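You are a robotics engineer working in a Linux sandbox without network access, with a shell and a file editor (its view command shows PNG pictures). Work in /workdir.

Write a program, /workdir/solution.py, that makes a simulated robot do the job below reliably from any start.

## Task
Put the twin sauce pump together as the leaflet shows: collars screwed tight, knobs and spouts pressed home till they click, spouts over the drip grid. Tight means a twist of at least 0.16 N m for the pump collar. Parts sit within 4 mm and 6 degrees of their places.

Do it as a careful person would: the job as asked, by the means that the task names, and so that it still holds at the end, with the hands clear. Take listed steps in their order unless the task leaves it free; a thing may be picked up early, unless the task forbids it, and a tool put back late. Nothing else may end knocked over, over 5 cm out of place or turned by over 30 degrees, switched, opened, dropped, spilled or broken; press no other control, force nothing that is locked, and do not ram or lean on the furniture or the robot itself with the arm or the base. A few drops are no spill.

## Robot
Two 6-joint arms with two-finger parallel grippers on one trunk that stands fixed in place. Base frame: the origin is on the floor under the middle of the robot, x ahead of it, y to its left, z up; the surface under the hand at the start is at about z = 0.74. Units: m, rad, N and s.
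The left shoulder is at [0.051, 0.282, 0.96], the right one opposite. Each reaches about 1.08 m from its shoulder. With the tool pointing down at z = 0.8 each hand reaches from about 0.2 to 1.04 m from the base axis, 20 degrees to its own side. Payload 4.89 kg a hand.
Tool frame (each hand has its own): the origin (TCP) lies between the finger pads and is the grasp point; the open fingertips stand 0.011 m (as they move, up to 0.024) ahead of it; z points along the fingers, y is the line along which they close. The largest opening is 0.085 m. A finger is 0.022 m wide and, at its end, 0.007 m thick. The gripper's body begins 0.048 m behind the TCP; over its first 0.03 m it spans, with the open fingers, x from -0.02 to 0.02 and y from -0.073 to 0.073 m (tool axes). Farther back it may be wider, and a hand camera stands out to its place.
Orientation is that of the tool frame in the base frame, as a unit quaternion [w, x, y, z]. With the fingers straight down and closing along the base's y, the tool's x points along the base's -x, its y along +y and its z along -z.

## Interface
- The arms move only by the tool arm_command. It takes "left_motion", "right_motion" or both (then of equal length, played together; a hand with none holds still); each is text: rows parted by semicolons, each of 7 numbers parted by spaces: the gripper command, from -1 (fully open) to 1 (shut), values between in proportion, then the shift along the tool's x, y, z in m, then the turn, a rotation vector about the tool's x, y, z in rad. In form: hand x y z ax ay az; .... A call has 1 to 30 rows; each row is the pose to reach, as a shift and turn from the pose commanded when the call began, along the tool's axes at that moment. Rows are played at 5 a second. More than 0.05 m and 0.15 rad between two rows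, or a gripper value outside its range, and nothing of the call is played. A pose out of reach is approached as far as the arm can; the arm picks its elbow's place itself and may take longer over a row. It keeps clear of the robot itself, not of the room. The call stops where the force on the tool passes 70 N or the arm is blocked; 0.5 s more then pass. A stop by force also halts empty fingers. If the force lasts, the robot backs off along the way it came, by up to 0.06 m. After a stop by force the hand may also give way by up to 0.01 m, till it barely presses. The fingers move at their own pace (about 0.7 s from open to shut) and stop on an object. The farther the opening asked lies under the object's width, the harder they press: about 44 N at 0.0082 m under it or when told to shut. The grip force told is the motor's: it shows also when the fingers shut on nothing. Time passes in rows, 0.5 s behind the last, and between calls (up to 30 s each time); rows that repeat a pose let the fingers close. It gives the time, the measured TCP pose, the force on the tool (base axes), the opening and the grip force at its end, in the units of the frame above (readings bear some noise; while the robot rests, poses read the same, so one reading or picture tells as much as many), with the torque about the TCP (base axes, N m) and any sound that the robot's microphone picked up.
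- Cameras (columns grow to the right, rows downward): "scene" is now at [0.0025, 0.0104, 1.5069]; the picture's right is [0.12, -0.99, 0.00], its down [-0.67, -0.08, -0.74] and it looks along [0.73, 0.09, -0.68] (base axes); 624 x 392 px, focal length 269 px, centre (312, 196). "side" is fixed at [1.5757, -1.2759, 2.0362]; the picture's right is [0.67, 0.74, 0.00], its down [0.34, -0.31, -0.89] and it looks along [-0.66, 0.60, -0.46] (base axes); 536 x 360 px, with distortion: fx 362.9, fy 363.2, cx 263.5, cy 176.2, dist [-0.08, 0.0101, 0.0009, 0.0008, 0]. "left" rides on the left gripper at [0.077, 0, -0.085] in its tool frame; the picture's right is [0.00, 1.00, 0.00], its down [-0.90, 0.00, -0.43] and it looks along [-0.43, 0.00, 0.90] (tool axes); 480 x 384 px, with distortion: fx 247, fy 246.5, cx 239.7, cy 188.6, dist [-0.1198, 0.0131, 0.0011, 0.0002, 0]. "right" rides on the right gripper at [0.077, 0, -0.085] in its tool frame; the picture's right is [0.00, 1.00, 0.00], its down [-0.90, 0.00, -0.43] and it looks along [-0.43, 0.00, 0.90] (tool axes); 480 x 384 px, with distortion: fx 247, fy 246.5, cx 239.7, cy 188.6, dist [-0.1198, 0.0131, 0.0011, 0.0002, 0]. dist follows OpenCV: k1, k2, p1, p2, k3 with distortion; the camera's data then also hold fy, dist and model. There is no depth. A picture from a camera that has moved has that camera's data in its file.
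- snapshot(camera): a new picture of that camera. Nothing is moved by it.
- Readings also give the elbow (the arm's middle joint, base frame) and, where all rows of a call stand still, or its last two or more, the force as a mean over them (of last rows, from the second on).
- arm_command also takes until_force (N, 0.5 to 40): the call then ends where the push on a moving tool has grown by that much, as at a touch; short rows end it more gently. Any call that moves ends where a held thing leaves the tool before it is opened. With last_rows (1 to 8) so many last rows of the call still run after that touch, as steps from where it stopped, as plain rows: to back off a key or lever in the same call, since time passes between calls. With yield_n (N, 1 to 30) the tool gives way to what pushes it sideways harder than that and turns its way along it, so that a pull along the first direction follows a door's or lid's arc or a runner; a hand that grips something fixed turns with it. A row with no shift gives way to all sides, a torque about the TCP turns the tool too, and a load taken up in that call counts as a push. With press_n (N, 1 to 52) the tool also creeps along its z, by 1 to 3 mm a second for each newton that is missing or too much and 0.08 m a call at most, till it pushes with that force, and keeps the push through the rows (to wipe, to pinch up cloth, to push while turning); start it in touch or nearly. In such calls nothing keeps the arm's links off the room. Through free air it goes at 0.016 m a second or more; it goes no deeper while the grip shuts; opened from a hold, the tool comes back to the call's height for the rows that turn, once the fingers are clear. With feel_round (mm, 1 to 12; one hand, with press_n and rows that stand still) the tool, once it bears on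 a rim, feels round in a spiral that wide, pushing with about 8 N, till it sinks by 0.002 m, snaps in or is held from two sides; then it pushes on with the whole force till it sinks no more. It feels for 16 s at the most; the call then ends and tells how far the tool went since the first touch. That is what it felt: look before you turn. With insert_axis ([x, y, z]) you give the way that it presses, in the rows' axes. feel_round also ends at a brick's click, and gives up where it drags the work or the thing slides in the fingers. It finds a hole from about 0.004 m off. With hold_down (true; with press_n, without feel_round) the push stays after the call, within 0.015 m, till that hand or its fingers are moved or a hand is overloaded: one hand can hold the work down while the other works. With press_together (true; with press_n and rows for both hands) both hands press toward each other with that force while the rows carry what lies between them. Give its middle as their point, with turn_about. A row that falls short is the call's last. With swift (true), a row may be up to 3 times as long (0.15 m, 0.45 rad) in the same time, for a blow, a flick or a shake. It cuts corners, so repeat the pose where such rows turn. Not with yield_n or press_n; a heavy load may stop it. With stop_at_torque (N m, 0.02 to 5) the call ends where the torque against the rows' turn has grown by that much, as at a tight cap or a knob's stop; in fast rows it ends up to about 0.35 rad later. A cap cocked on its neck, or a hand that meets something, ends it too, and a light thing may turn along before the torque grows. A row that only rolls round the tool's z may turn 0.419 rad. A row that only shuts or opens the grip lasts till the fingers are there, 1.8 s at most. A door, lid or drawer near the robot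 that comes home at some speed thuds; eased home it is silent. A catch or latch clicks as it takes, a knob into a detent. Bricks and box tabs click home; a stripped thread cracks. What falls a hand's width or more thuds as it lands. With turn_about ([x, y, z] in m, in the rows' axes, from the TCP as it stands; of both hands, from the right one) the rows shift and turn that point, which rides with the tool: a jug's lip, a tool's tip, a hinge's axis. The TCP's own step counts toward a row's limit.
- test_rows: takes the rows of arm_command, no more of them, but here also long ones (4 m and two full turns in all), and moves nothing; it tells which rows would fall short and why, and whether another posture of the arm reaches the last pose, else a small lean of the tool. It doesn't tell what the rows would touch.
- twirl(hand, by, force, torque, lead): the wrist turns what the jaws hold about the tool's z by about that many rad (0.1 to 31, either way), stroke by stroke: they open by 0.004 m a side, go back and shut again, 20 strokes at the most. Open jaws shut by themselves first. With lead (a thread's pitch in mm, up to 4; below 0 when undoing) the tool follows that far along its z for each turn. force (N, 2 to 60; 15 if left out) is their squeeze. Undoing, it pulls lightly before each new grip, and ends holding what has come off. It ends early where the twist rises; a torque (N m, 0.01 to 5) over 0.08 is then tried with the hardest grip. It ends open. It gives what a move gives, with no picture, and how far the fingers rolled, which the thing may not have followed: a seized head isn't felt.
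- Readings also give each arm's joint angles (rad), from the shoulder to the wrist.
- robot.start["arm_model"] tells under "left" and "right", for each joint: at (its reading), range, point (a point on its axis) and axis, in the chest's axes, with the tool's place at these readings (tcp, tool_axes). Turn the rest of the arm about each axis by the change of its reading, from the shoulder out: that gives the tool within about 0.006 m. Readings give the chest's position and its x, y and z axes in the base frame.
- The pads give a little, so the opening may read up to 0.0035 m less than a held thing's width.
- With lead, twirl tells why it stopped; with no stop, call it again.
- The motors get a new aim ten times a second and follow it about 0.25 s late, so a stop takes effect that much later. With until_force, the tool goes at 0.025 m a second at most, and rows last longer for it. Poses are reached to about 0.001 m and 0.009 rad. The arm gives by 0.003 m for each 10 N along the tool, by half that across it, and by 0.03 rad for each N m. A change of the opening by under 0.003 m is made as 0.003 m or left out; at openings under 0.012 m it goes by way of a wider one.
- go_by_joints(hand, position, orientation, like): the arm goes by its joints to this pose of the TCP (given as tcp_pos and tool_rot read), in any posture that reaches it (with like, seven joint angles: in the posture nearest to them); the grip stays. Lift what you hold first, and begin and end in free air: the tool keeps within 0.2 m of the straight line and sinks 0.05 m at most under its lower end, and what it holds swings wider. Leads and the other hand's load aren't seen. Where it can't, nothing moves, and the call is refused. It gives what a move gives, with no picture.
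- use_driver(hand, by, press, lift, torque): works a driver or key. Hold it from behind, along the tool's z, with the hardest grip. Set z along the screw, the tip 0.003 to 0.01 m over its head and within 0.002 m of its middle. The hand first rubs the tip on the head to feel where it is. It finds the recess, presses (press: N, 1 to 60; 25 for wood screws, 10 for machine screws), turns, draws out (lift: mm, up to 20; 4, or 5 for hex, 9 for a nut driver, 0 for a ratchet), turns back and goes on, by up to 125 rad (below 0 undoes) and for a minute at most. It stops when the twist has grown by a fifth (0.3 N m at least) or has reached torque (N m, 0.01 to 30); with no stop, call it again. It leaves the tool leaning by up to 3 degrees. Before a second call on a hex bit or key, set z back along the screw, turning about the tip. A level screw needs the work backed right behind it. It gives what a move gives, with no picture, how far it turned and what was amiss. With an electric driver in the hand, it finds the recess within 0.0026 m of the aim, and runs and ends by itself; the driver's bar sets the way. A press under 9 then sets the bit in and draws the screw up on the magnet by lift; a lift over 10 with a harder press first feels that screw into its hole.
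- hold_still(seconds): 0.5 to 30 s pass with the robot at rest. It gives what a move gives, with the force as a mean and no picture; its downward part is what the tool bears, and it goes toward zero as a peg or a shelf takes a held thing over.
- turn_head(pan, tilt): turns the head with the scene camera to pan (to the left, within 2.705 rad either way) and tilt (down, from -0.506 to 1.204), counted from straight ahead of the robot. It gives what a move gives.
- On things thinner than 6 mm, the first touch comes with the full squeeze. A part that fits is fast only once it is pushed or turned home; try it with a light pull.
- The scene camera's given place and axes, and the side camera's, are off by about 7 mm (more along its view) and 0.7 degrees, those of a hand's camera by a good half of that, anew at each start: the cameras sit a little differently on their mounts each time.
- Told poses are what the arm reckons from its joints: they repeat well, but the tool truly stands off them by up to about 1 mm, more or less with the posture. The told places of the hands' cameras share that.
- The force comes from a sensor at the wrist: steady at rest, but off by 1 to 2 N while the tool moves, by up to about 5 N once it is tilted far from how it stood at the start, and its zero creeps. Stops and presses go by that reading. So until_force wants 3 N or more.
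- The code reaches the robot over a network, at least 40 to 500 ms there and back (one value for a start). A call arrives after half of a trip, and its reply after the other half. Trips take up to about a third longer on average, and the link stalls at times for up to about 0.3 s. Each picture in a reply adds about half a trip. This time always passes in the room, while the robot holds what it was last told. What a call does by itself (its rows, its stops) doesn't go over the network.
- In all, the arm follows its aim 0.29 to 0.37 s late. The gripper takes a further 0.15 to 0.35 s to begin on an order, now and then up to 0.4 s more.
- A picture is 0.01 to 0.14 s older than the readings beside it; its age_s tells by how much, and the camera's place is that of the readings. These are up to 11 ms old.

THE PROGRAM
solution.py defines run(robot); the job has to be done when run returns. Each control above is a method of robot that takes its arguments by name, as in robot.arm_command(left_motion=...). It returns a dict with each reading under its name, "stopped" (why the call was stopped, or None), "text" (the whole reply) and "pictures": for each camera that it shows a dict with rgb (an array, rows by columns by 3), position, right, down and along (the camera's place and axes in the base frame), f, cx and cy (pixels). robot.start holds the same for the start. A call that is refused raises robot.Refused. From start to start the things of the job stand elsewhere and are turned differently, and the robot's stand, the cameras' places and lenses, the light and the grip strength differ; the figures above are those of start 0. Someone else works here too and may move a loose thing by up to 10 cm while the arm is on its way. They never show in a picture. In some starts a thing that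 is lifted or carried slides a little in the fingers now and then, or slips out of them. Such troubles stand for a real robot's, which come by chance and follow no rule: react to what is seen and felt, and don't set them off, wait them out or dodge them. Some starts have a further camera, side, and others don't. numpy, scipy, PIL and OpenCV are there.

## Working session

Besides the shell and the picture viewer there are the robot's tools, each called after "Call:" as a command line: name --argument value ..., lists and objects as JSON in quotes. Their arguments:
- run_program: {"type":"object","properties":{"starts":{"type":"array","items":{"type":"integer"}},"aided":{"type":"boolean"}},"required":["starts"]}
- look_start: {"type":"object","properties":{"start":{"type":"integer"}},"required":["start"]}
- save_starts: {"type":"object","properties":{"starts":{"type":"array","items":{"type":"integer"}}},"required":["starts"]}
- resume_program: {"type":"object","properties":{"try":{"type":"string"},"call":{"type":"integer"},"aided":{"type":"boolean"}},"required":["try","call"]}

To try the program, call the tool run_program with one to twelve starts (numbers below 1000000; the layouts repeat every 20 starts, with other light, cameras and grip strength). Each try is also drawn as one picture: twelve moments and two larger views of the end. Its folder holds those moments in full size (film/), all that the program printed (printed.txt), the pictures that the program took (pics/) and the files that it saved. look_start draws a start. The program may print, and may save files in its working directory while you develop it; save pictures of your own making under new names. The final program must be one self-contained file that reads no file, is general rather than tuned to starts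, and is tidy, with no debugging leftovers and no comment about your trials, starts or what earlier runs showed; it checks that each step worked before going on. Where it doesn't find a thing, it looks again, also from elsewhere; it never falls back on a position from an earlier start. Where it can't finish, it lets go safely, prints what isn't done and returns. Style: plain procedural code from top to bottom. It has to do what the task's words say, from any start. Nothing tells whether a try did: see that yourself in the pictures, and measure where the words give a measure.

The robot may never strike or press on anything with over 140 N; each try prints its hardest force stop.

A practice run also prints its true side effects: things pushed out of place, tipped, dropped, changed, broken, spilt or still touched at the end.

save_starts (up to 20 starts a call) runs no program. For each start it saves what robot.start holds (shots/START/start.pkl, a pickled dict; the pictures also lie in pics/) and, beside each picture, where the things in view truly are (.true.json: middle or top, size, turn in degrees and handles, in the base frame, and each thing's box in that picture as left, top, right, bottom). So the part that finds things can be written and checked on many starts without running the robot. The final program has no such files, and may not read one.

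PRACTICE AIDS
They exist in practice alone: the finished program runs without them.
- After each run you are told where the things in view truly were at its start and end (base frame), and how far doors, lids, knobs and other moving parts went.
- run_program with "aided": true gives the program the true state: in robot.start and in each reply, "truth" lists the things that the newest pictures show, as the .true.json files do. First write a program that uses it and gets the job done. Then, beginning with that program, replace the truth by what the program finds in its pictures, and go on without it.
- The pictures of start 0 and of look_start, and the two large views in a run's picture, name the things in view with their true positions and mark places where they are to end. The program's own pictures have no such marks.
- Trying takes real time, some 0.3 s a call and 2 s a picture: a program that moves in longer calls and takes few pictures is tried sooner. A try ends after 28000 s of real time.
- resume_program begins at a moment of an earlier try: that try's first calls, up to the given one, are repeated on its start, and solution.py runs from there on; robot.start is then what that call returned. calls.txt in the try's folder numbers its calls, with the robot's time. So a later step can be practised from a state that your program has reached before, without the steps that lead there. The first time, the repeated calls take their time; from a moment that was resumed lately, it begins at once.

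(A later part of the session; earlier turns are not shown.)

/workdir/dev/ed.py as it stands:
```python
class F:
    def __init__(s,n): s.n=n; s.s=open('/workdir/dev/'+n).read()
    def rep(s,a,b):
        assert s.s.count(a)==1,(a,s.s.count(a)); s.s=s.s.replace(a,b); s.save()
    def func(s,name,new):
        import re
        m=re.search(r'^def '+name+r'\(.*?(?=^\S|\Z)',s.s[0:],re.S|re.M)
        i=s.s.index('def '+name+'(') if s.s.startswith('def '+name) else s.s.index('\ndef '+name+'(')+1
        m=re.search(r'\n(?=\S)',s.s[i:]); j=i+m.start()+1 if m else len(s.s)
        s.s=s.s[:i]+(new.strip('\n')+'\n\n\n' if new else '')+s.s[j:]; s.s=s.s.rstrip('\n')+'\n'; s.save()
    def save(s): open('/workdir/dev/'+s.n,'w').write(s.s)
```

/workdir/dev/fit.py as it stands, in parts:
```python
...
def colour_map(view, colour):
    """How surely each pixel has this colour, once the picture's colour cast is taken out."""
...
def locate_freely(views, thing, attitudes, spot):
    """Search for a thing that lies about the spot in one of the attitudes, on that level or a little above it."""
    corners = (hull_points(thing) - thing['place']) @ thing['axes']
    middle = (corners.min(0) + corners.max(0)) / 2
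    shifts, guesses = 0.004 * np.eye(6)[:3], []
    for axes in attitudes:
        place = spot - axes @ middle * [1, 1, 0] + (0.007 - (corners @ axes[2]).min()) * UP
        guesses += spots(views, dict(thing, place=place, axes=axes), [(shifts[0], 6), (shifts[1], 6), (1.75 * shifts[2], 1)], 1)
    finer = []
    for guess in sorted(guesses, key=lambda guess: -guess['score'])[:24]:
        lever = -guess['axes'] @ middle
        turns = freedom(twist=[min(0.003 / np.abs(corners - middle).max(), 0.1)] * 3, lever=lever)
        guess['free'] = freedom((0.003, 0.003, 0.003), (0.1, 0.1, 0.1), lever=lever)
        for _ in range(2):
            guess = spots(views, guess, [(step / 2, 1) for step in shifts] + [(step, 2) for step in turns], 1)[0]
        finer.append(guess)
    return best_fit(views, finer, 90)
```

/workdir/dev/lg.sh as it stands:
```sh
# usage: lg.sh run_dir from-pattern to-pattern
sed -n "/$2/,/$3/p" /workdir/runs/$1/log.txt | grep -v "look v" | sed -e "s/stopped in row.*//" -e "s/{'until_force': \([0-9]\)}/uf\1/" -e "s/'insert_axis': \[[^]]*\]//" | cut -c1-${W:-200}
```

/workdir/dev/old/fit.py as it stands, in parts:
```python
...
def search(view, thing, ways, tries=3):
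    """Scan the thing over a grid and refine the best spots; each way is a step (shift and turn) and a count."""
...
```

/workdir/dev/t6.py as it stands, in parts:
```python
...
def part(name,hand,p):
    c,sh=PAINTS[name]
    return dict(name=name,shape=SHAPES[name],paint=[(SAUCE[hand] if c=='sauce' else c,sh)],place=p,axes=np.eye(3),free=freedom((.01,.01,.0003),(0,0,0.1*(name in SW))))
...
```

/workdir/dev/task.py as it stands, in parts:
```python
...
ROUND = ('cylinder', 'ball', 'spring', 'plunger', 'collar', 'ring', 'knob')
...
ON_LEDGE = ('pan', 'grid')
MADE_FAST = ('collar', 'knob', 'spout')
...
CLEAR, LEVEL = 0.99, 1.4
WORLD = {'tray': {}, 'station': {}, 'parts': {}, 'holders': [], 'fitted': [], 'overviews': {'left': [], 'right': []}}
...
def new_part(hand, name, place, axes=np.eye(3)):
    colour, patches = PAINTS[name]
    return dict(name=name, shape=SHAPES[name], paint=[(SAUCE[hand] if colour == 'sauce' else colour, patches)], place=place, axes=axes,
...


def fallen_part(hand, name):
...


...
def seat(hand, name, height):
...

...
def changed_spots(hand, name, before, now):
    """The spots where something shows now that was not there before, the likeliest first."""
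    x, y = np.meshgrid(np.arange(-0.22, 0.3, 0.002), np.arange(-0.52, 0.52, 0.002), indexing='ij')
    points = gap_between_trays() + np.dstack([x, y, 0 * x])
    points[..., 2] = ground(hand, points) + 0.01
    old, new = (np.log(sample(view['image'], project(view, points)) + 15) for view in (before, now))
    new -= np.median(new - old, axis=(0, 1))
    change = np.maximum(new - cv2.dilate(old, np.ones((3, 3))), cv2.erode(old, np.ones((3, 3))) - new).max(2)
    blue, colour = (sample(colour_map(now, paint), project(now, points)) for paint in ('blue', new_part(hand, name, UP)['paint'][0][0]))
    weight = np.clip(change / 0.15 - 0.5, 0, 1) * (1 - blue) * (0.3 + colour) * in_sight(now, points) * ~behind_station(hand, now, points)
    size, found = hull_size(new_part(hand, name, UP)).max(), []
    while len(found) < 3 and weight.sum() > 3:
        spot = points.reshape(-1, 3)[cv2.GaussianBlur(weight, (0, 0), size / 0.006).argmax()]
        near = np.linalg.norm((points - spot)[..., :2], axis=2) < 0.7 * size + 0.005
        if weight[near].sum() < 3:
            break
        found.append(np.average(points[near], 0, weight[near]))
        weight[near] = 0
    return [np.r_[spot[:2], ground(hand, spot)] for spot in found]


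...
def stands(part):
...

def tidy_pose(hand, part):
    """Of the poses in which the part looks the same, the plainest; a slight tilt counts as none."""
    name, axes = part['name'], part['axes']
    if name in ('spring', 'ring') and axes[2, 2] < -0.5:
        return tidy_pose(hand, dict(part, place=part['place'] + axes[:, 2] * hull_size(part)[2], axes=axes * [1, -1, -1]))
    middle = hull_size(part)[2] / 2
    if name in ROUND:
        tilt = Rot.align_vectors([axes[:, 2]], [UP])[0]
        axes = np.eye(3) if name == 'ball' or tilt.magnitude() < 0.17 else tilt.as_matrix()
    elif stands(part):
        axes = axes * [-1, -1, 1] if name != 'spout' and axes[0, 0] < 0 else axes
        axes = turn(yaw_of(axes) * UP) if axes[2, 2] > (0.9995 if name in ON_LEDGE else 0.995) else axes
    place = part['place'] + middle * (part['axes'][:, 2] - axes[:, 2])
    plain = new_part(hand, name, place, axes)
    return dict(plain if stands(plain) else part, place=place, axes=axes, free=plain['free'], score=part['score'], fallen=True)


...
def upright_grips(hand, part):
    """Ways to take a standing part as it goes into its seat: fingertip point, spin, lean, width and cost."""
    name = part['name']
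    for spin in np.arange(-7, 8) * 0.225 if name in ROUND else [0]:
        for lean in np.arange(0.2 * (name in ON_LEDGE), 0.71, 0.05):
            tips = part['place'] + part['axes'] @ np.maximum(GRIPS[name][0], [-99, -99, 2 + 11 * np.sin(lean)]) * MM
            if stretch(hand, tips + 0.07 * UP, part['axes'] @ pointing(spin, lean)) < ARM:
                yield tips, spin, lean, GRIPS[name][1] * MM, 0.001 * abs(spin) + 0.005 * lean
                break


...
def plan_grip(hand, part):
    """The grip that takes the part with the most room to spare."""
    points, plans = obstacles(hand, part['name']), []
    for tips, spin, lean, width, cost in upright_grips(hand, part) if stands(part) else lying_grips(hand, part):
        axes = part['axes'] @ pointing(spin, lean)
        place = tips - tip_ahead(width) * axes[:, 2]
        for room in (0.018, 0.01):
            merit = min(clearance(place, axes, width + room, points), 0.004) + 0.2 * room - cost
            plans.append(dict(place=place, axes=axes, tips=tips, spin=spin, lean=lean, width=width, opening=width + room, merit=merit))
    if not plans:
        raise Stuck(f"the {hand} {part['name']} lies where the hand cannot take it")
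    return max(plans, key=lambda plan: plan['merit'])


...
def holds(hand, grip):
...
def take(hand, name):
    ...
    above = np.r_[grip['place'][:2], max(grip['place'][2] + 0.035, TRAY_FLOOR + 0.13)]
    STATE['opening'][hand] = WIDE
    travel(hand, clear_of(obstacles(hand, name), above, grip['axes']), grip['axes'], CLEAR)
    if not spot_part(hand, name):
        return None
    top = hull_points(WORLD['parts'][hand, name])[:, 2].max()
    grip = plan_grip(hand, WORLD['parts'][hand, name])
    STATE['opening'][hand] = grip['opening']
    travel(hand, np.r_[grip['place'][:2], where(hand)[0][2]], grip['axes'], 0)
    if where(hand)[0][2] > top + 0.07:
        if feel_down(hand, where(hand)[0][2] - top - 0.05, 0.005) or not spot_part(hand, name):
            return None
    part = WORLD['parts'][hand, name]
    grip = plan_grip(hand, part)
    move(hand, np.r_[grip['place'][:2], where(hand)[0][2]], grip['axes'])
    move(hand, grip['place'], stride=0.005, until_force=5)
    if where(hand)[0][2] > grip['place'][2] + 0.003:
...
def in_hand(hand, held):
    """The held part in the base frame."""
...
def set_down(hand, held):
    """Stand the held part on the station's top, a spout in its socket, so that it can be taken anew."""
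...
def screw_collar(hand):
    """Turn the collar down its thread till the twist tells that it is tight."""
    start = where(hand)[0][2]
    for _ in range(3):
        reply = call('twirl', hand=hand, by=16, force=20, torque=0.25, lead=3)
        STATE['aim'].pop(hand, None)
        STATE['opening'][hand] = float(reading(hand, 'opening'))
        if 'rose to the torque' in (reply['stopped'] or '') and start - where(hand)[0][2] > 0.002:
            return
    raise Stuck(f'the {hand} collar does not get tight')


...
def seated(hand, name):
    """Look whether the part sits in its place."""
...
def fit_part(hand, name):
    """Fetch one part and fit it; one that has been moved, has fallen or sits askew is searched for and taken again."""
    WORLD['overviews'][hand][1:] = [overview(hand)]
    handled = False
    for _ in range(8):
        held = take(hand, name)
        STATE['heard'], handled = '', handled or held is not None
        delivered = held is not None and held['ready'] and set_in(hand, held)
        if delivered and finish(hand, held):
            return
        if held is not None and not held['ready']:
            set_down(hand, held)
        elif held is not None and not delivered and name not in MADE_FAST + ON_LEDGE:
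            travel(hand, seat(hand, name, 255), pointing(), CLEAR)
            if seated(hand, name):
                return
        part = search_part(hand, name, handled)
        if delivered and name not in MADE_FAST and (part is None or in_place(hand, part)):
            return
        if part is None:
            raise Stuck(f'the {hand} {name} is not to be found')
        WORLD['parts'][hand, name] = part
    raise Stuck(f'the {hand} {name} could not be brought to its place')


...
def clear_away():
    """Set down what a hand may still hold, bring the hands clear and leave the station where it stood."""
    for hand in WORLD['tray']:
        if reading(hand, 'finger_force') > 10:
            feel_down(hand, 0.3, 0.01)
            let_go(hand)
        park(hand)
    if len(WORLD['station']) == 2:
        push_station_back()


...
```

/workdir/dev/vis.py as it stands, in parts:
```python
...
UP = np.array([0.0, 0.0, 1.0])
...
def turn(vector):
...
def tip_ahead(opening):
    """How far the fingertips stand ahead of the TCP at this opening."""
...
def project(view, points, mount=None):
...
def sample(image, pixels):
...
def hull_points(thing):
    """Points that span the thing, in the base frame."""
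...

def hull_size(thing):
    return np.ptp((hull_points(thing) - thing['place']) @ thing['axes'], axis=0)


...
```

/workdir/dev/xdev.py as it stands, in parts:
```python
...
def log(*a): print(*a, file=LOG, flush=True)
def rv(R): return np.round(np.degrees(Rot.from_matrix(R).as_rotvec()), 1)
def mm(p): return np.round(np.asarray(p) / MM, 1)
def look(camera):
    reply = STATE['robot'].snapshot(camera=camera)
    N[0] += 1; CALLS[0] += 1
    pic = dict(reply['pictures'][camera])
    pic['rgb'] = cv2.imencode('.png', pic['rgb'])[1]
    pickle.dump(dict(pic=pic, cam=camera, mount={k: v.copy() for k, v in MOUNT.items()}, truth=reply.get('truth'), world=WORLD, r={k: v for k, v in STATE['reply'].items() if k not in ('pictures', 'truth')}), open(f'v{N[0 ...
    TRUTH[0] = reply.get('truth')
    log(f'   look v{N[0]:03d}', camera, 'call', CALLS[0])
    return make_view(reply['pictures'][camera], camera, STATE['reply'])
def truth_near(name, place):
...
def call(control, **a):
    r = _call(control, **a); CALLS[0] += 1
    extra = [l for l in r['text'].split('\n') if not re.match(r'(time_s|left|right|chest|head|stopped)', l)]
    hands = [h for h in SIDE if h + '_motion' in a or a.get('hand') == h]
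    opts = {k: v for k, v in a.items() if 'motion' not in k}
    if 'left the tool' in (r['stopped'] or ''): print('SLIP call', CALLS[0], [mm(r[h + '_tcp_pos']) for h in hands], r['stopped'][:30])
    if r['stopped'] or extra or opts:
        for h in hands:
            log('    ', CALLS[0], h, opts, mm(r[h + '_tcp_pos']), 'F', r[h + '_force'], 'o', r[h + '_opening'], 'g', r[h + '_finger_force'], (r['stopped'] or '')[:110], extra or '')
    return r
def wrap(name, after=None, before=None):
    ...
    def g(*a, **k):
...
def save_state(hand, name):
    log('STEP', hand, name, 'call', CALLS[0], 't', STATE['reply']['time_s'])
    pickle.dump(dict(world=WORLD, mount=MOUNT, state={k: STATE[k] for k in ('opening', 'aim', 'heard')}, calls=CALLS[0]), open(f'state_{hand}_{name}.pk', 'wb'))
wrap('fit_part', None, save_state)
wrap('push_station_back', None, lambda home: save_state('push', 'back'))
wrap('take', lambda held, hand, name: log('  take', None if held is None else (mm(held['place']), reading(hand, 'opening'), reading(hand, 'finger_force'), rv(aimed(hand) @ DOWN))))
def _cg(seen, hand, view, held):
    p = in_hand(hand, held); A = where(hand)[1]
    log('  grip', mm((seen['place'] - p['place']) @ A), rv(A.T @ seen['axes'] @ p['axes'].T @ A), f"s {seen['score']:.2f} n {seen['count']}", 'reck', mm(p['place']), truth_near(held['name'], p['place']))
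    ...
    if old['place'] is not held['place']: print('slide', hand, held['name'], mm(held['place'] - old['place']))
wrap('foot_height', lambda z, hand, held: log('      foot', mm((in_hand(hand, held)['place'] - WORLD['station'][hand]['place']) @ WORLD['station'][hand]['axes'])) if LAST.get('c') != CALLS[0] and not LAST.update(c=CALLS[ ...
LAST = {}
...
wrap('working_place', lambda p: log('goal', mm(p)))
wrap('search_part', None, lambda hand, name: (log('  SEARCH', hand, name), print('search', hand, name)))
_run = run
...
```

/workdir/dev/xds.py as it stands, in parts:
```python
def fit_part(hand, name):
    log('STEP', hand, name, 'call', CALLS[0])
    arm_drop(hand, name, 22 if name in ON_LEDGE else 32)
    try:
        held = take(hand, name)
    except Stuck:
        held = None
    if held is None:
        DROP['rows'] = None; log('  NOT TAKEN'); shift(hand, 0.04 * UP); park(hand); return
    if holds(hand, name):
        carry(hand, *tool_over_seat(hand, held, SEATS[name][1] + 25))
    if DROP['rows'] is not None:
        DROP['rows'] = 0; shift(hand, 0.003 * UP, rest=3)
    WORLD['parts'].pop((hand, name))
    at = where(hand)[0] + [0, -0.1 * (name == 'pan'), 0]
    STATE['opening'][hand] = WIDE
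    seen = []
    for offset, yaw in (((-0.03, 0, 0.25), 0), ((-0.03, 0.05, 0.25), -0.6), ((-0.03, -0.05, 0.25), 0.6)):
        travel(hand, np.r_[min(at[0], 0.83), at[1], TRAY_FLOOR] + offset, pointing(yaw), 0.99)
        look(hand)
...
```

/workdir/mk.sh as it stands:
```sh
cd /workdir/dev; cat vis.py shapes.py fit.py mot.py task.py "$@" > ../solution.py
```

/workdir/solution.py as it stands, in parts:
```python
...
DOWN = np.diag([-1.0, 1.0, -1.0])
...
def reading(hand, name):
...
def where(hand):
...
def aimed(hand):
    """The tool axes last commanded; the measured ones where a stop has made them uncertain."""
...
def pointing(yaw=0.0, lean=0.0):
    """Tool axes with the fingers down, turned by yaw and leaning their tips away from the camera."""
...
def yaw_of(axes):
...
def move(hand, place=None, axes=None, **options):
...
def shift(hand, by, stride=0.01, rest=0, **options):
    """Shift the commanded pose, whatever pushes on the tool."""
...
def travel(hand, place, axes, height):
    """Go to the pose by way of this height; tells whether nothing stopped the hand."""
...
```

```bash
cd /workdir/dev; cat > /tmp/p.py <<'EOF'
import sys; sys.path.insert(0,'/workdir/dev')
from ed import F
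t=F('task.py'); v=F('vis.py'); f=F('fit.py')
v.func('hull_size','''def bounds(thing):
    """The middle and the size of the thing's box, in its own frame."""
    points = (hull_points(thing) - thing['place']) @ thing['axes']
    return (points.min(0) + points.max(0)) / 2, np.ptp(points, axis=0)''')
f.rep("""    corners = (hull_points(thing) - thing['place']) @ thing['axes']
    middle = (corners.min(0) + corners.max(0)) / 2
""","""    corners, (middle, size) = (hull_points(thing) - thing['place']) @ thing['axes'], bounds(thing)
""")
f.rep("min(0.003 / np.abs(corners - middle).max(), 0.1)","min(0.006 / size.max(), 0.1)")
t.rep("""    blue, colour = (sample(colour_map(now, paint), project(now, points)) for paint in ('blue', new_part(hand, name, UP)['paint'][0][0]))
""","""    part = fallen_part(hand, name)
    blue, colour = (sample(colour_map(now, paint), project(now, points)) for paint in ('blue', part['paint'][0][0]))
""")
t.rep("hull_size(new_part(hand, name, UP)).max(), []","bounds(part)[1].max(), []")
t.rep("while len(found) < 3 and weight.sum() > 3:","for _ in range(3):")
t.rep("weight[near].sum() < 3:","weight[near].sum() < 6:")
t.func('tidy_pose','''def tidy_pose(hand, part):
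    """Of the poses in which the part looks the same, the handiest; a slight tilt counts as none."""
    name, axes = part['name'], part['axes']
    if name in ROUND:
        axis = -axes[:, 2] if name in ('spring', 'ring') and axes[:, 2] @ [-0.3, 0, 1] < 0 else axes[:, 2]
        axes = np.eye(3) if name == 'ball' or axis[2] > 0.985 else Rot.align_vectors([axis], [UP])[0].as_matrix()
    elif stands(part):
        axes = axes * [-1, -1, 1] if name != 'spout' and axes[0, 0] < 0 else axes
        axes = turn(yaw_of(axes) * UP) if axes[2, 2] > (0.9995 if name in ON_LEDGE else 0.995) else axes
    plain = new_part(hand, name, part['place'] + (part['axes'] - axes) @ bounds(part)[0], axes)
    return dict(plain, shape=(plain if stands(plain) else part)['shape'], fallen=True)''')
t.rep("0.001 * abs(spin) + 0.005 * lean","0.005 * lean")
t.rep("""        place = tips - tip_ahead(width) * axes[:, 2]
        for room""","""        place = tips - tip_ahead(width) * axes[:, 2]
        cost += 0.001 * abs(yaw_of(axes) - yaw_of(aimed(hand)))
        for room""")
t.rep("travel(hand, np.r_[grip['place'][:2], where(hand)[0][2]], grip['axes'], 0)","move(hand, np.r_[grip['place'][:2], where(hand)[0][2]], grip['axes'], rest=3)")
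t.rep("""        if held is not None and not held['ready']:
            set_down(hand, held)
        elif held is not None and not delivered and name not in MADE_FAST + ON_LEDGE:""","""        if held is None:
            shift(hand, 0.04 * UP)
        elif not held['ready']:
            set_down(hand, held)
        elif not delivered and name not in MADE_FAST + ON_LEDGE:""")
t.rep("if reading(hand, 'finger_force') > 10:","if reading(hand, 'finger_force') > 10 and reading(hand, 'opening') > 0.001:")
x=F('xdev.py')
i=x.s.index("def _cg("); j=x.s.index("wrap('foot_height'")
x.s=x.s[:i]+'''def _ha(hand, held, part):
    p = in_hand(hand, held); d = mm(part['place'] - p['place']); r = rv(part['axes'] @ p['axes'].T)
    log('  hold_as', d, r, f"s {part.get('score', 0):.2f}", truth_near(held['name'], p['place']))
    if held['name'] != 'spout' or abs(d[2]) > 4: print('slide', hand, held['name'], d)
wrap('hold_as', None, _ha)
def tilt(t): return round(np.degrees(np.arccos(np.clip(t['axes'][2, 2], -1, 1))))
wrap('locate_freely', lambda t, views, thing, att, spot: log('    FREE', t['name'], 'spot', mm(spot), len(views), 'mid', mm(t['place'] + t['axes'] @ bounds(t)[0]), 'tilt', tilt(t), f"s {t['score']:.2f} n {t['count']}", truth_near(t['name'], t['place'])))
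wrap('changed_spots', lambda s, *a: log('    CHANGED', [mm(p).tolist() for p in s]))
wrap('plan_grip', lambda g, hand, part: log('    plan', mm(g['tips']), 'yaw', round(yaw_of(g['axes']), 2), 'lean', round(g['lean'], 2), 'slant', round(np.arccos(-g['axes'][2, 2]), 2), 'merit', mm(g['merit'])) if 'fallen' in part else None)
wrap('set_down', None, lambda hand, held: log('  SETDOWN', round(held['grip']['lean'], 2)))
wrap('put_back', None, lambda hand, held: holds(hand, held['grip']) and (log('  PUTBACK'), print('put back', hand, held['name'])))
wrap('overview', lambda v, hand: log('  overview'))
'''+x.s[j:]
import re
x.s=re.sub(r"wrap\('check_seat'.*\n","wrap('seated', lambda ok, hand, name: (log('  SEATED', hand, name, ok), ok or PROBE[0] or print('not seated', hand, name)))\nPROBE = [0]\n",x.s)
x.s=x.s.replace("lambda hand, name: (log('  SEARCH', hand, name)","lambda hand, name, handled: (log('  SEARCH', hand, name, handled)")
x.s=x.s.replace("lambda home: save_state","lambda: save_state")
x.s=x.s.replace("(mm(held['place']), reading(hand, 'opening'), reading(hand, 'finger_force'), rv(aimed(hand) @ DOWN))","f\"{mm(held['place'])} o {reading(hand, 'opening')} {rv(aimed(hand) @ DOWN)}\"")
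x.s=x.s.replace("r'(time_s|left|right|chest|head|stopped)'","r'(time_s|left|right|chest|head |stopped|stops so)'")
x.s=x.s.replace("world=WORLD, r=","world=slim(), r=").replace("dict(world=WORLD, mount","dict(world=slim(), mount")
x.s=x.s.replace("def look(camera):","def slim(): return {k: v for k, v in WORLD.items() if k != 'overviews'}\ndef look(camera):")
x.save()
open('/workdir/dev/xneg.py','w').write('''
_fp2 = fit_part
def fit_part(hand, name):
    if name not in MADE_FAST + ON_LEDGE:
        PROBE[0] = 1; log('PROBE', hand, name)
        travel(hand, seat(hand, name, 255), pointing(), CLEAR); seated(hand, name); PROBE[0] = 0
    _fp2(hand, name)
''')
EOF
python /tmp/p.py; grep -n "head" xdev.py | cut -c1-160; cd ..; sh mk.sh xdev.py xneg.py; python -c "
import ast;ast.parse(open('solution.py').read())"
```

```text
27:    extra = [l for l in r['text'].split('\n') if not re.match(r'(time_s|left|right|chest|head |stopped|stops so)', l)]
```

Call:
run_program --starts '[19,27,6]' --aided true

```text
start 19: the program ran to its end; ended at 1522 s after 723 calls; force stops 0; side effects: none; picture: runs/024_start19/film.png
truly, at the start (base frame, m): sauce pump station middle [0.974, 0.064, 0.815], turned -93.0 degrees; pump cylinder middle [0.91, 0.44, 0.788], turned -90.0 degrees; valve ball middle [0.75, 0.355, 0.753], turned -90.0 degrees; pump spring middle [0.83, 0.44, 0.766], turned -90.0 degrees; pump plunger middle [0.91, 0.355, 0.791], turned -90.0 degrees; portion ring middle [0.75, 0.44, 0.751], turned -90.0 degrees; ketchup sign middle [0.75, 0.27, 0.765], turned -90.0 degrees; pump cylinder middle [0.91, -0.17, 0.788], turned -90.0 degrees; valve ball middle [0.75, -0.255, 0.753], turned -90.0 degrees; pump spring middle [0.83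, -0.17, 0.766], turned -90.0 degrees; pump plunger middle [0.91, -0.255, 0.791], turned -90.0 degrees; portion ring middle [0.75, -0.17, 0.751], turned -90.0 degrees; mustard sign middle [0.75, -0.34, 0.765], turned -90.0 degrees; drip pan middle [0.685, 0.355, 0.754], turned -90.0 degrees; drip grid middle [0.685, -0.255, 0.76], turned -90.0 degrees; pump collar middle [0.83, 0.355, 0.752], turned -90.0 degrees
truly, at the end (base frame, m): sauce pump station middle [0.974, 0.067, 0.815], turned -92.0 degrees; pump cylinder middle [1.026, 0.129, 0.848], turned -92.0 degrees; pump plunger middle [1.026, 0.13, 0.9], turned -92.0 degrees; portion ring middle [1.025, 0.129, 0.903], turned -92.0 degrees; ketchup sign middle [1.073, 0.127, 0.896], turned -92.0 degrees; pump cylinder middle [1.021, -0.001, 0.848], turned -93.0 degrees; pump spring middle [1.021, 0.001, 0.83], turned -93.0 degrees; pump plunger middle [1.021, 0.0, 0.9], turned -92.0 degrees; portion ring middle [1.021, 0.0, 0.903], turned -92.0 degrees; mustard sign middle [1.067, -0.001, 0.896], turned -92.0 degrees; drip pan middle [0.906, 0.069, 0.764], turned -92.0 degrees; drip grid middle [0.906, 0.069, 0.774], turned -92.0 degrees; pump collar middle [1.026, 0.13, 0.888], turned -86.0 degrees; red pump knob middle [1.026, 0.13, 0.95], turned -92.0 degrees; pump spout middle [0.938, 0.132, 0.916], turned -91.0 degrees; pump collar middle [1.021, 0.0, 0.888], turned -84.0 degrees
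All parts are fitted.

start 27: the program ran to its end; ended at 1360 s after 755 calls; force stops 0; side effects: none; picture: runs/024_start27/film.png
truly, at the start (base frame, m): sauce pump station middle [0.934, 0.061, 0.815], turned -85.0 degrees; pump cylinder middle [0.913, 0.442, 0.788], turned -92.0 degrees; valve ball middle [0.751, 0.363, 0.753], turned -92.0 degrees; pump spring middle [0.833, 0.445, 0.766], turned -92.0 degrees; pump plunger middle [0.91, 0.358, 0.791], turned -92.0 degrees; portion ring middle [0.753, 0.448, 0.751], turned -92.0 degrees; ketchup sign middle [0.748, 0.278, 0.765], turned -92.0 degrees; pump cylinder middle [0.91, -0.172, 0.788], turned -89.0 degrees; valve ball middle [0.751, -0.259, 0.753], turned -89.0 degrees; pump spring middle [0.83, -0.173, 0.766], turned -89.0 degrees; pump plunger middle [0.911, -0.257, 0.791], turned -89.0 degrees; portion ring middle [0.75, -0.174, 0.751], turned -89.0 degrees; mustard sign middle [0.752, -0.344, 0.765], turned -89.0 degrees; drip pan middle [0.686, 0.365, 0.754], turned -92.0 degrees; drip grid middle [0.686, -0.26, 0.76], turned -89.0 degrees; pump collar middle [0.831, 0.36, 0.752], turned -92.0 degrees
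truly, at the end (base frame, m): sauce pump station middle [0.93, 0.063, 0.815], turned -90.0 degrees; pump cylinder middle [0.979, 0.127, 0.848], turned -89.0 degrees; pump spring middle [0.978, 0.128, 0.83], turned -75.0 degrees; pump plunger middle [0.979, 0.128, 0.9], turned -91.0 degrees; portion ring middle [0.979, 0.127, 0.903], turned -90.0 degrees; ketchup sign middle [1.026, 0.128, 0.896], turned -90.0 degrees; pump cylinder middle [0.98, -0.001, 0.848], turned -89.0 degrees; pump spring middle [0.979, -0.002, 0.83], turned -91.0 degrees; pump plunger middle [0.98, -0.001, 0.9], turned -90.0 degrees; portion ring middle [0.979, -0.001, 0.903], turned -90.0 degrees; mustard sign middle [1.026, -0.002, 0.896], turned -90.0 degrees; drip pan middle [0.862, 0.061, 0.764], turned -90.0 degrees; drip grid middle [0.862, 0.062, 0.774], turned -89.0 degrees; pump collar middle [0.979, 0.128, 0.888], turned -84.0 degrees; red pump knob middle [0.979, 0.128, 0.95], turned -89.0 degrees; pump spout middle [0.891, 0.127, 0.916], turned -90.0 degrees
SLIP call 331 [array([910.5, 356. , 886.8])] stopped in row 6 (left hand): 
not seated left plunger
search left plunger
slide left spout [ 2.3 -0.   5.9]
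All parts are fitted.

start 6: the program ran to its end; ended at 1412 s after 727 calls; force stops 0; side effects: none; picture: runs/024_start6/film.png
truly, at the start (base frame, m): sauce pump station middle [0.905, 0.068, 0.815], turned -88.0 degrees; pump cylinder middle [0.91, 0.44, 0.788], turned -90.0 degrees; valve ball middle [0.75, 0.355, 0.753], turned -90.0 degrees; pump spring middle [0.83, 0.44, 0.766], turned -90.0 degrees; pump plunger middle [0.91, 0.355, 0.791], turned -90.0 degrees; portion ring middle [0.75, 0.44, 0.751], turned -90.0 degrees; ketchup sign middle [0.75, 0.27, 0.765], turned -90.0 degrees; pump cylinder middle [0.915, -0.183, 0.788], turned -91.0 degrees; valve ball middle [0.753, -0.265, 0.753], turned -91.0 degrees; pump spring middle [0.835, -0.181, 0.766], turned -91.0 degrees; pump plunger middle [0.913, -0.268, 0.791], turned -91.0 degrees; portion ring middle [0.755, -0.18, 0.751], turned -91.0 degrees; mustard sign middle [0.751, -0.35, 0.765], turned -91.0 degrees; drip pan middle [0.685, 0.355, 0.754], turned -90.0 degrees; drip grid middle [0.688, -0.263, 0.76], turned -91.0 degrees; pump collar middle [0.83, 0.355, 0.752], turned -90.0 degrees
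truly, at the end (base frame, m): sauce pump station middle [0.899, 0.069, 0.815], turned -91.0 degrees; pump cylinder middle [0.95, 0.133, 0.848], turned -91.0 degrees; pump plunger middle [0.951, 0.133, 0.9], turned -91.0 degrees; portion ring middle [0.95, 0.133, 0.903], turned -91.0 degrees; ketchup sign middle [0.996, 0.132, 0.896], turned -91.0 degrees; pump cylinder middle [0.947, 0.003, 0.848], turned -93.0 degrees; pump spring middle [0.947, 0.003, 0.83], turned -91.0 degrees; pump plunger middle [0.948, 0.003, 0.9], turned -92.0 degrees; portion ring middle [0.948, 0.003, 0.903], turned -91.0 degrees; mustard sign middle [0.994, 0.002, 0.896], turned -91.0 degrees; drip pan middle [0.832, 0.071, 0.764], turned -91.0 degrees; drip grid middle [0.831, 0.07, 0.774], turned -91.0 degrees; pump collar middle [0.95, 0.133, 0.888], turned -85.0 degrees; red pump knob middle [0.951, 0.133, 0.95], turned -91.0 degrees; pump spout middle [0.862, 0.133, 0.916], turned -88.0 degrees; pump collar middle [0.948, 0.003, 0.888], turned -84.0 degrees
slide left spout [1.4 0.  5.6]
All parts are fitted.
```

```bash
cd /workdir/dev; cat > g15.py <<'EOF'
import re,glob,sys,numpy as np
S={}
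for d in sorted(sum([glob.glob('/workdir/runs/'+a+'*') for a in sys.argv[1:]],[])):
    L=open(d+'/log.txt').read().split('\n'); probe=False
    for i,l in enumerate(L):
        if l.startswith('PROBE'): probe=True
        if l.startswith('  SEATED'):
            nm=l.split()[2]; k=2 if nm in('cylinder','ball','spring') else 1
            sc=[float(re.search(r' s (\S+)',x).group(1)) for x in L[i-k:i]]
            S.setdefault((nm,'absent' if probe else l.split()[3]),[]).append(sc); probe=False
for k in sorted(S): 
    v=np.array(S[k]); print(k,len(v),'min',v.min(0),'max',v.max(0))
EOF
python g15.py 024; for s in 19 27 6; do sed -n '/STEP left spout/,/STEP push/p' ../runs/024_start$s/log.txt | grep -E "STEP|hold_as|foot|feel_round|snap" | sed 's/  */ /g' | cut -c1-130; done; W=170 sh lg.sh 024_start27 "STEP left plunger" "PROBE right" | sed 's/  */ /g'
```

```text
('ball', 'True') 6 min [0.61 0.61] max [0.66 0.7 ]
('ball', 'absent') 6 min [0.19 0.61] max [0.24 0.7 ]
('cylinder', 'True') 6 min [0.19 0.6 ] max [0.23 0.69]
('cylinder', 'absent') 6 min [0. 0.] max [0.11 0.09]
('grid', 'True') 3 min [0.61] max [0.66]
('pan', 'True') 3 min [0.36] max [0.47]
('plunger', 'False') 1 min [0.08] max [0.08]
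('plunger', 'True') 6 min [0.52] max [0.6]
('plunger', 'absent') 6 min [0.04] max [0.08]
('ring', 'True') 6 min [0.41] max [0.45]
('ring', 'absent') 6 min [0.] max [0.]
('sign', 'True') 6 min [0.57] max [0.69]
('sign', 'absent') 6 min [0.] max [0.]
('spring', 'True') 6 min [0.49 0.29] max [0.57 0.4 ]
('spring', 'absent') 6 min [0.63 0.62] max [0.67 0.7 ]
STEP left spout call 642 t 1341.2
 hold_as [2.4 0. 1.9] [ 0. -1.7 0. ] s 0.32 | true [0.706, 0.114, 0.957] yaw -92.0 tilt 1 z [0.916, 0.999]
 foot [ -7.6 65.4 137.3]
 669 left {'press_n': 27} [728.5 114.5 956.9] F [-4.4, 0.0, 26.4] o 0.0121 g 47.6 ['heard: snap']
STEP right spout call 673 t 1403.2
 hold_as [ 0.4 -0. 0.2] [ 0. -0.8 -0. ] s 0.48 | true [0.704, 0.115, 0.916] yaw -92.0 tilt 0 z [0.875, 0.957]
 foot [ -8.4 -65. 148.3]
 703 right {'press_n': 8, 'feel_round': 4} [725.8 -12.2 956.7] F [-6.4, -1.8, 7.8] o 0.0121 g 48.1 ['the right tool went since the
 foot [ -5.8 -61.9 134.1]
 704 right {'press_n': 14} [723.9 -14.4 954.9] F [-14.8, -10.3, 14.6] o 0.0121 g 48.2 ['heard: snap']
STEP push back call 710 t 1487.9
STEP left spout call 668 t 1213.4
 hold_as [ 2.3 -0. 5.9] [-0. -1.4 -0. ] s 0.23 | true [0.699, 0.116, 0.957] yaw -90.0 tilt 1 z [0.915, 0.999]
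 foot [ -7.4 65.2 141.8]
 701 left {'press_n': 35} [723.4 116.6 955.8] F [-4.6, 5.0, 34.8] o 0.012 g 37.7 ['heard: snap']
STEP right spout call 705 t 1271.3
 hold_as [0.6 0. 1. ] [-0. -0.9 0. ] s 0.52 | true [0.698, 0.117, 0.916] yaw -90.0 tilt 0 z [0.875, 0.957]
 foot [ -8.3 -64.8 136.4]
 737 right {'press_n': 27} [722.9 -13.7 957. ] F [-4.7, -1.6, 25.9] o 0.012 g 37.4 ['heard: snap']
STEP push back call 743 t 1331.4
STEP left spout call 646 t 1244.8
 hold_as [1.4 0. 5.6] [ 0. -0.3 0. ] s 0.27 | true [0.703, 0.111, 0.957] yaw -91.0 tilt 2 z [0.915, 0.998]
 foot [ -8.3 64.7 155. ]
 676 left {'press_n': 8, 'feel_round': 4} [727.2 109.7 956.6] F [-1.7, 2.2, 6.1] o 0.0121 g 37.7 ['the left tool went since the fi
 foot [ -8.1 65.4 140.1]
 678 left {'press_n': 20} [727.5 110. 955.1] F [-3.9, 2.6, 19.9] o 0.0121 g 37.7 ['heard: snap']
STEP right spout call 682 t 1322.2
 hold_as [4.2 0. 1.8] [ 0. -0.5 0. ] s 0.46 | true [0.703, 0.109, 0.916] yaw -88.0 tilt 0 z [0.875, 0.957]
 foot [ -7.8 -64.9 137.6]
 709 right {'press_n': 27} [721.1 -20.7 957. ] F [-4.5, -0.6, 26.6] o 0.0121 g 37.7 ['heard: snap']
STEP push back call 715 t 1383.0
STEP left plunger call 319 t 530.2
 overview
 locate plunger 0.008 [910.3 356.9 743.9] [ 0. 0. -2.1] s 0.49 m 0.49 n 130 | true [0.91, 0.357, 0.791] yaw -92.0 tilt 0 z [0.744, 0.839]
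 329 left uf5 [910.2 356.3 840.7] F [-0.7, -0.4, 0.5] o 0.0305 g 0.0 
 331 left {} [910.5 356. 886.8] F [-0.8, 0.4, -0.1] o 0.0 g 30.3 
 take [-0.5 0.3 96.7] o 0.0 [-0. -0. -2.1]
 locate plunger 0.003 [789.6 116.2 853.2] [-0.1 0.1 0.2] s 0.08 m 0.08 n 62 | true [0.91, 0.355, 0.791] yaw -92.0 tilt 0 z [0.744, 0.839]
 SEATED left plunger False
 SEARCH left plunger True
 locate plunger 0.15 [910.5 354.8 744.5] [ 0. 0. -2.1] s 0.56 m 0.56 n 516 | true [0.91, 0.355, 0.791] yaw -92.0 tilt 0 z [0.744, 0.839]
 FREE plunger spot [910.3 356.9 742. ] 4 mid [910.4 354.8 792.1] tilt 0 s 0.57 n 517 | true [0.91, 0.355, 0.791] yaw -92.0 tilt 0 z [0.744, 0.839]
 plan [910.4 354.8 816.6] yaw -0.0 lean 0.0 slant 0.0 merit 7.6
 locate plunger 0.008 [910.4 355. 744.6] [0. 0. 0.] s 0.49 m 0.49 n 130 | true [0.91, 0.355, 0.791] yaw -92.0 tilt 0 z [0.744, 0.839]
 plan [910.4 355. 816.6] yaw -0.0 lean 0.0 slant 0.0 merit 7.6
 plan [910.4 355. 816.6] yaw -0.0 lean 0.0 slant 0.0 merit 7.6
 358 left uf5 [909.8 354.3 841.1] F [-1.1, -0.2, 1.1] o 0.03 g 0.2 
 take [-0.8 0.3 96.6] o 0.012 [0. 0. 0.]
 locate station 0.004 [736.5 51. 740.7] [0. 0. 0.1] s 0.65 m 0.65 n 323 | true [0.736, 0.052, 0.815] yaw -90.0 tilt 0 z [0.74, 0.891]
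 366 left uf5 [785.7 115.5 999.4] F [-0.8, -0.6, -0.6] o 0.012 g 37.7 
 372 left uf5 [786.6 116.5 950.2] F [-1.1, -1.1, 1.1] o 0.012 g 37.2 
 foot [ 50.5 64.7 112.9]
 locate plunger 0.003 [786. 117.5 853.4] [ 0.6 -0.4 0.1] s 0.53 m 0.53 n 62 | true [0.787, 0.116, 0.9] yaw -92.0 tilt 0 z [0.853, 0.948]
 SEATED left plunger True
PROBE right plunger
```

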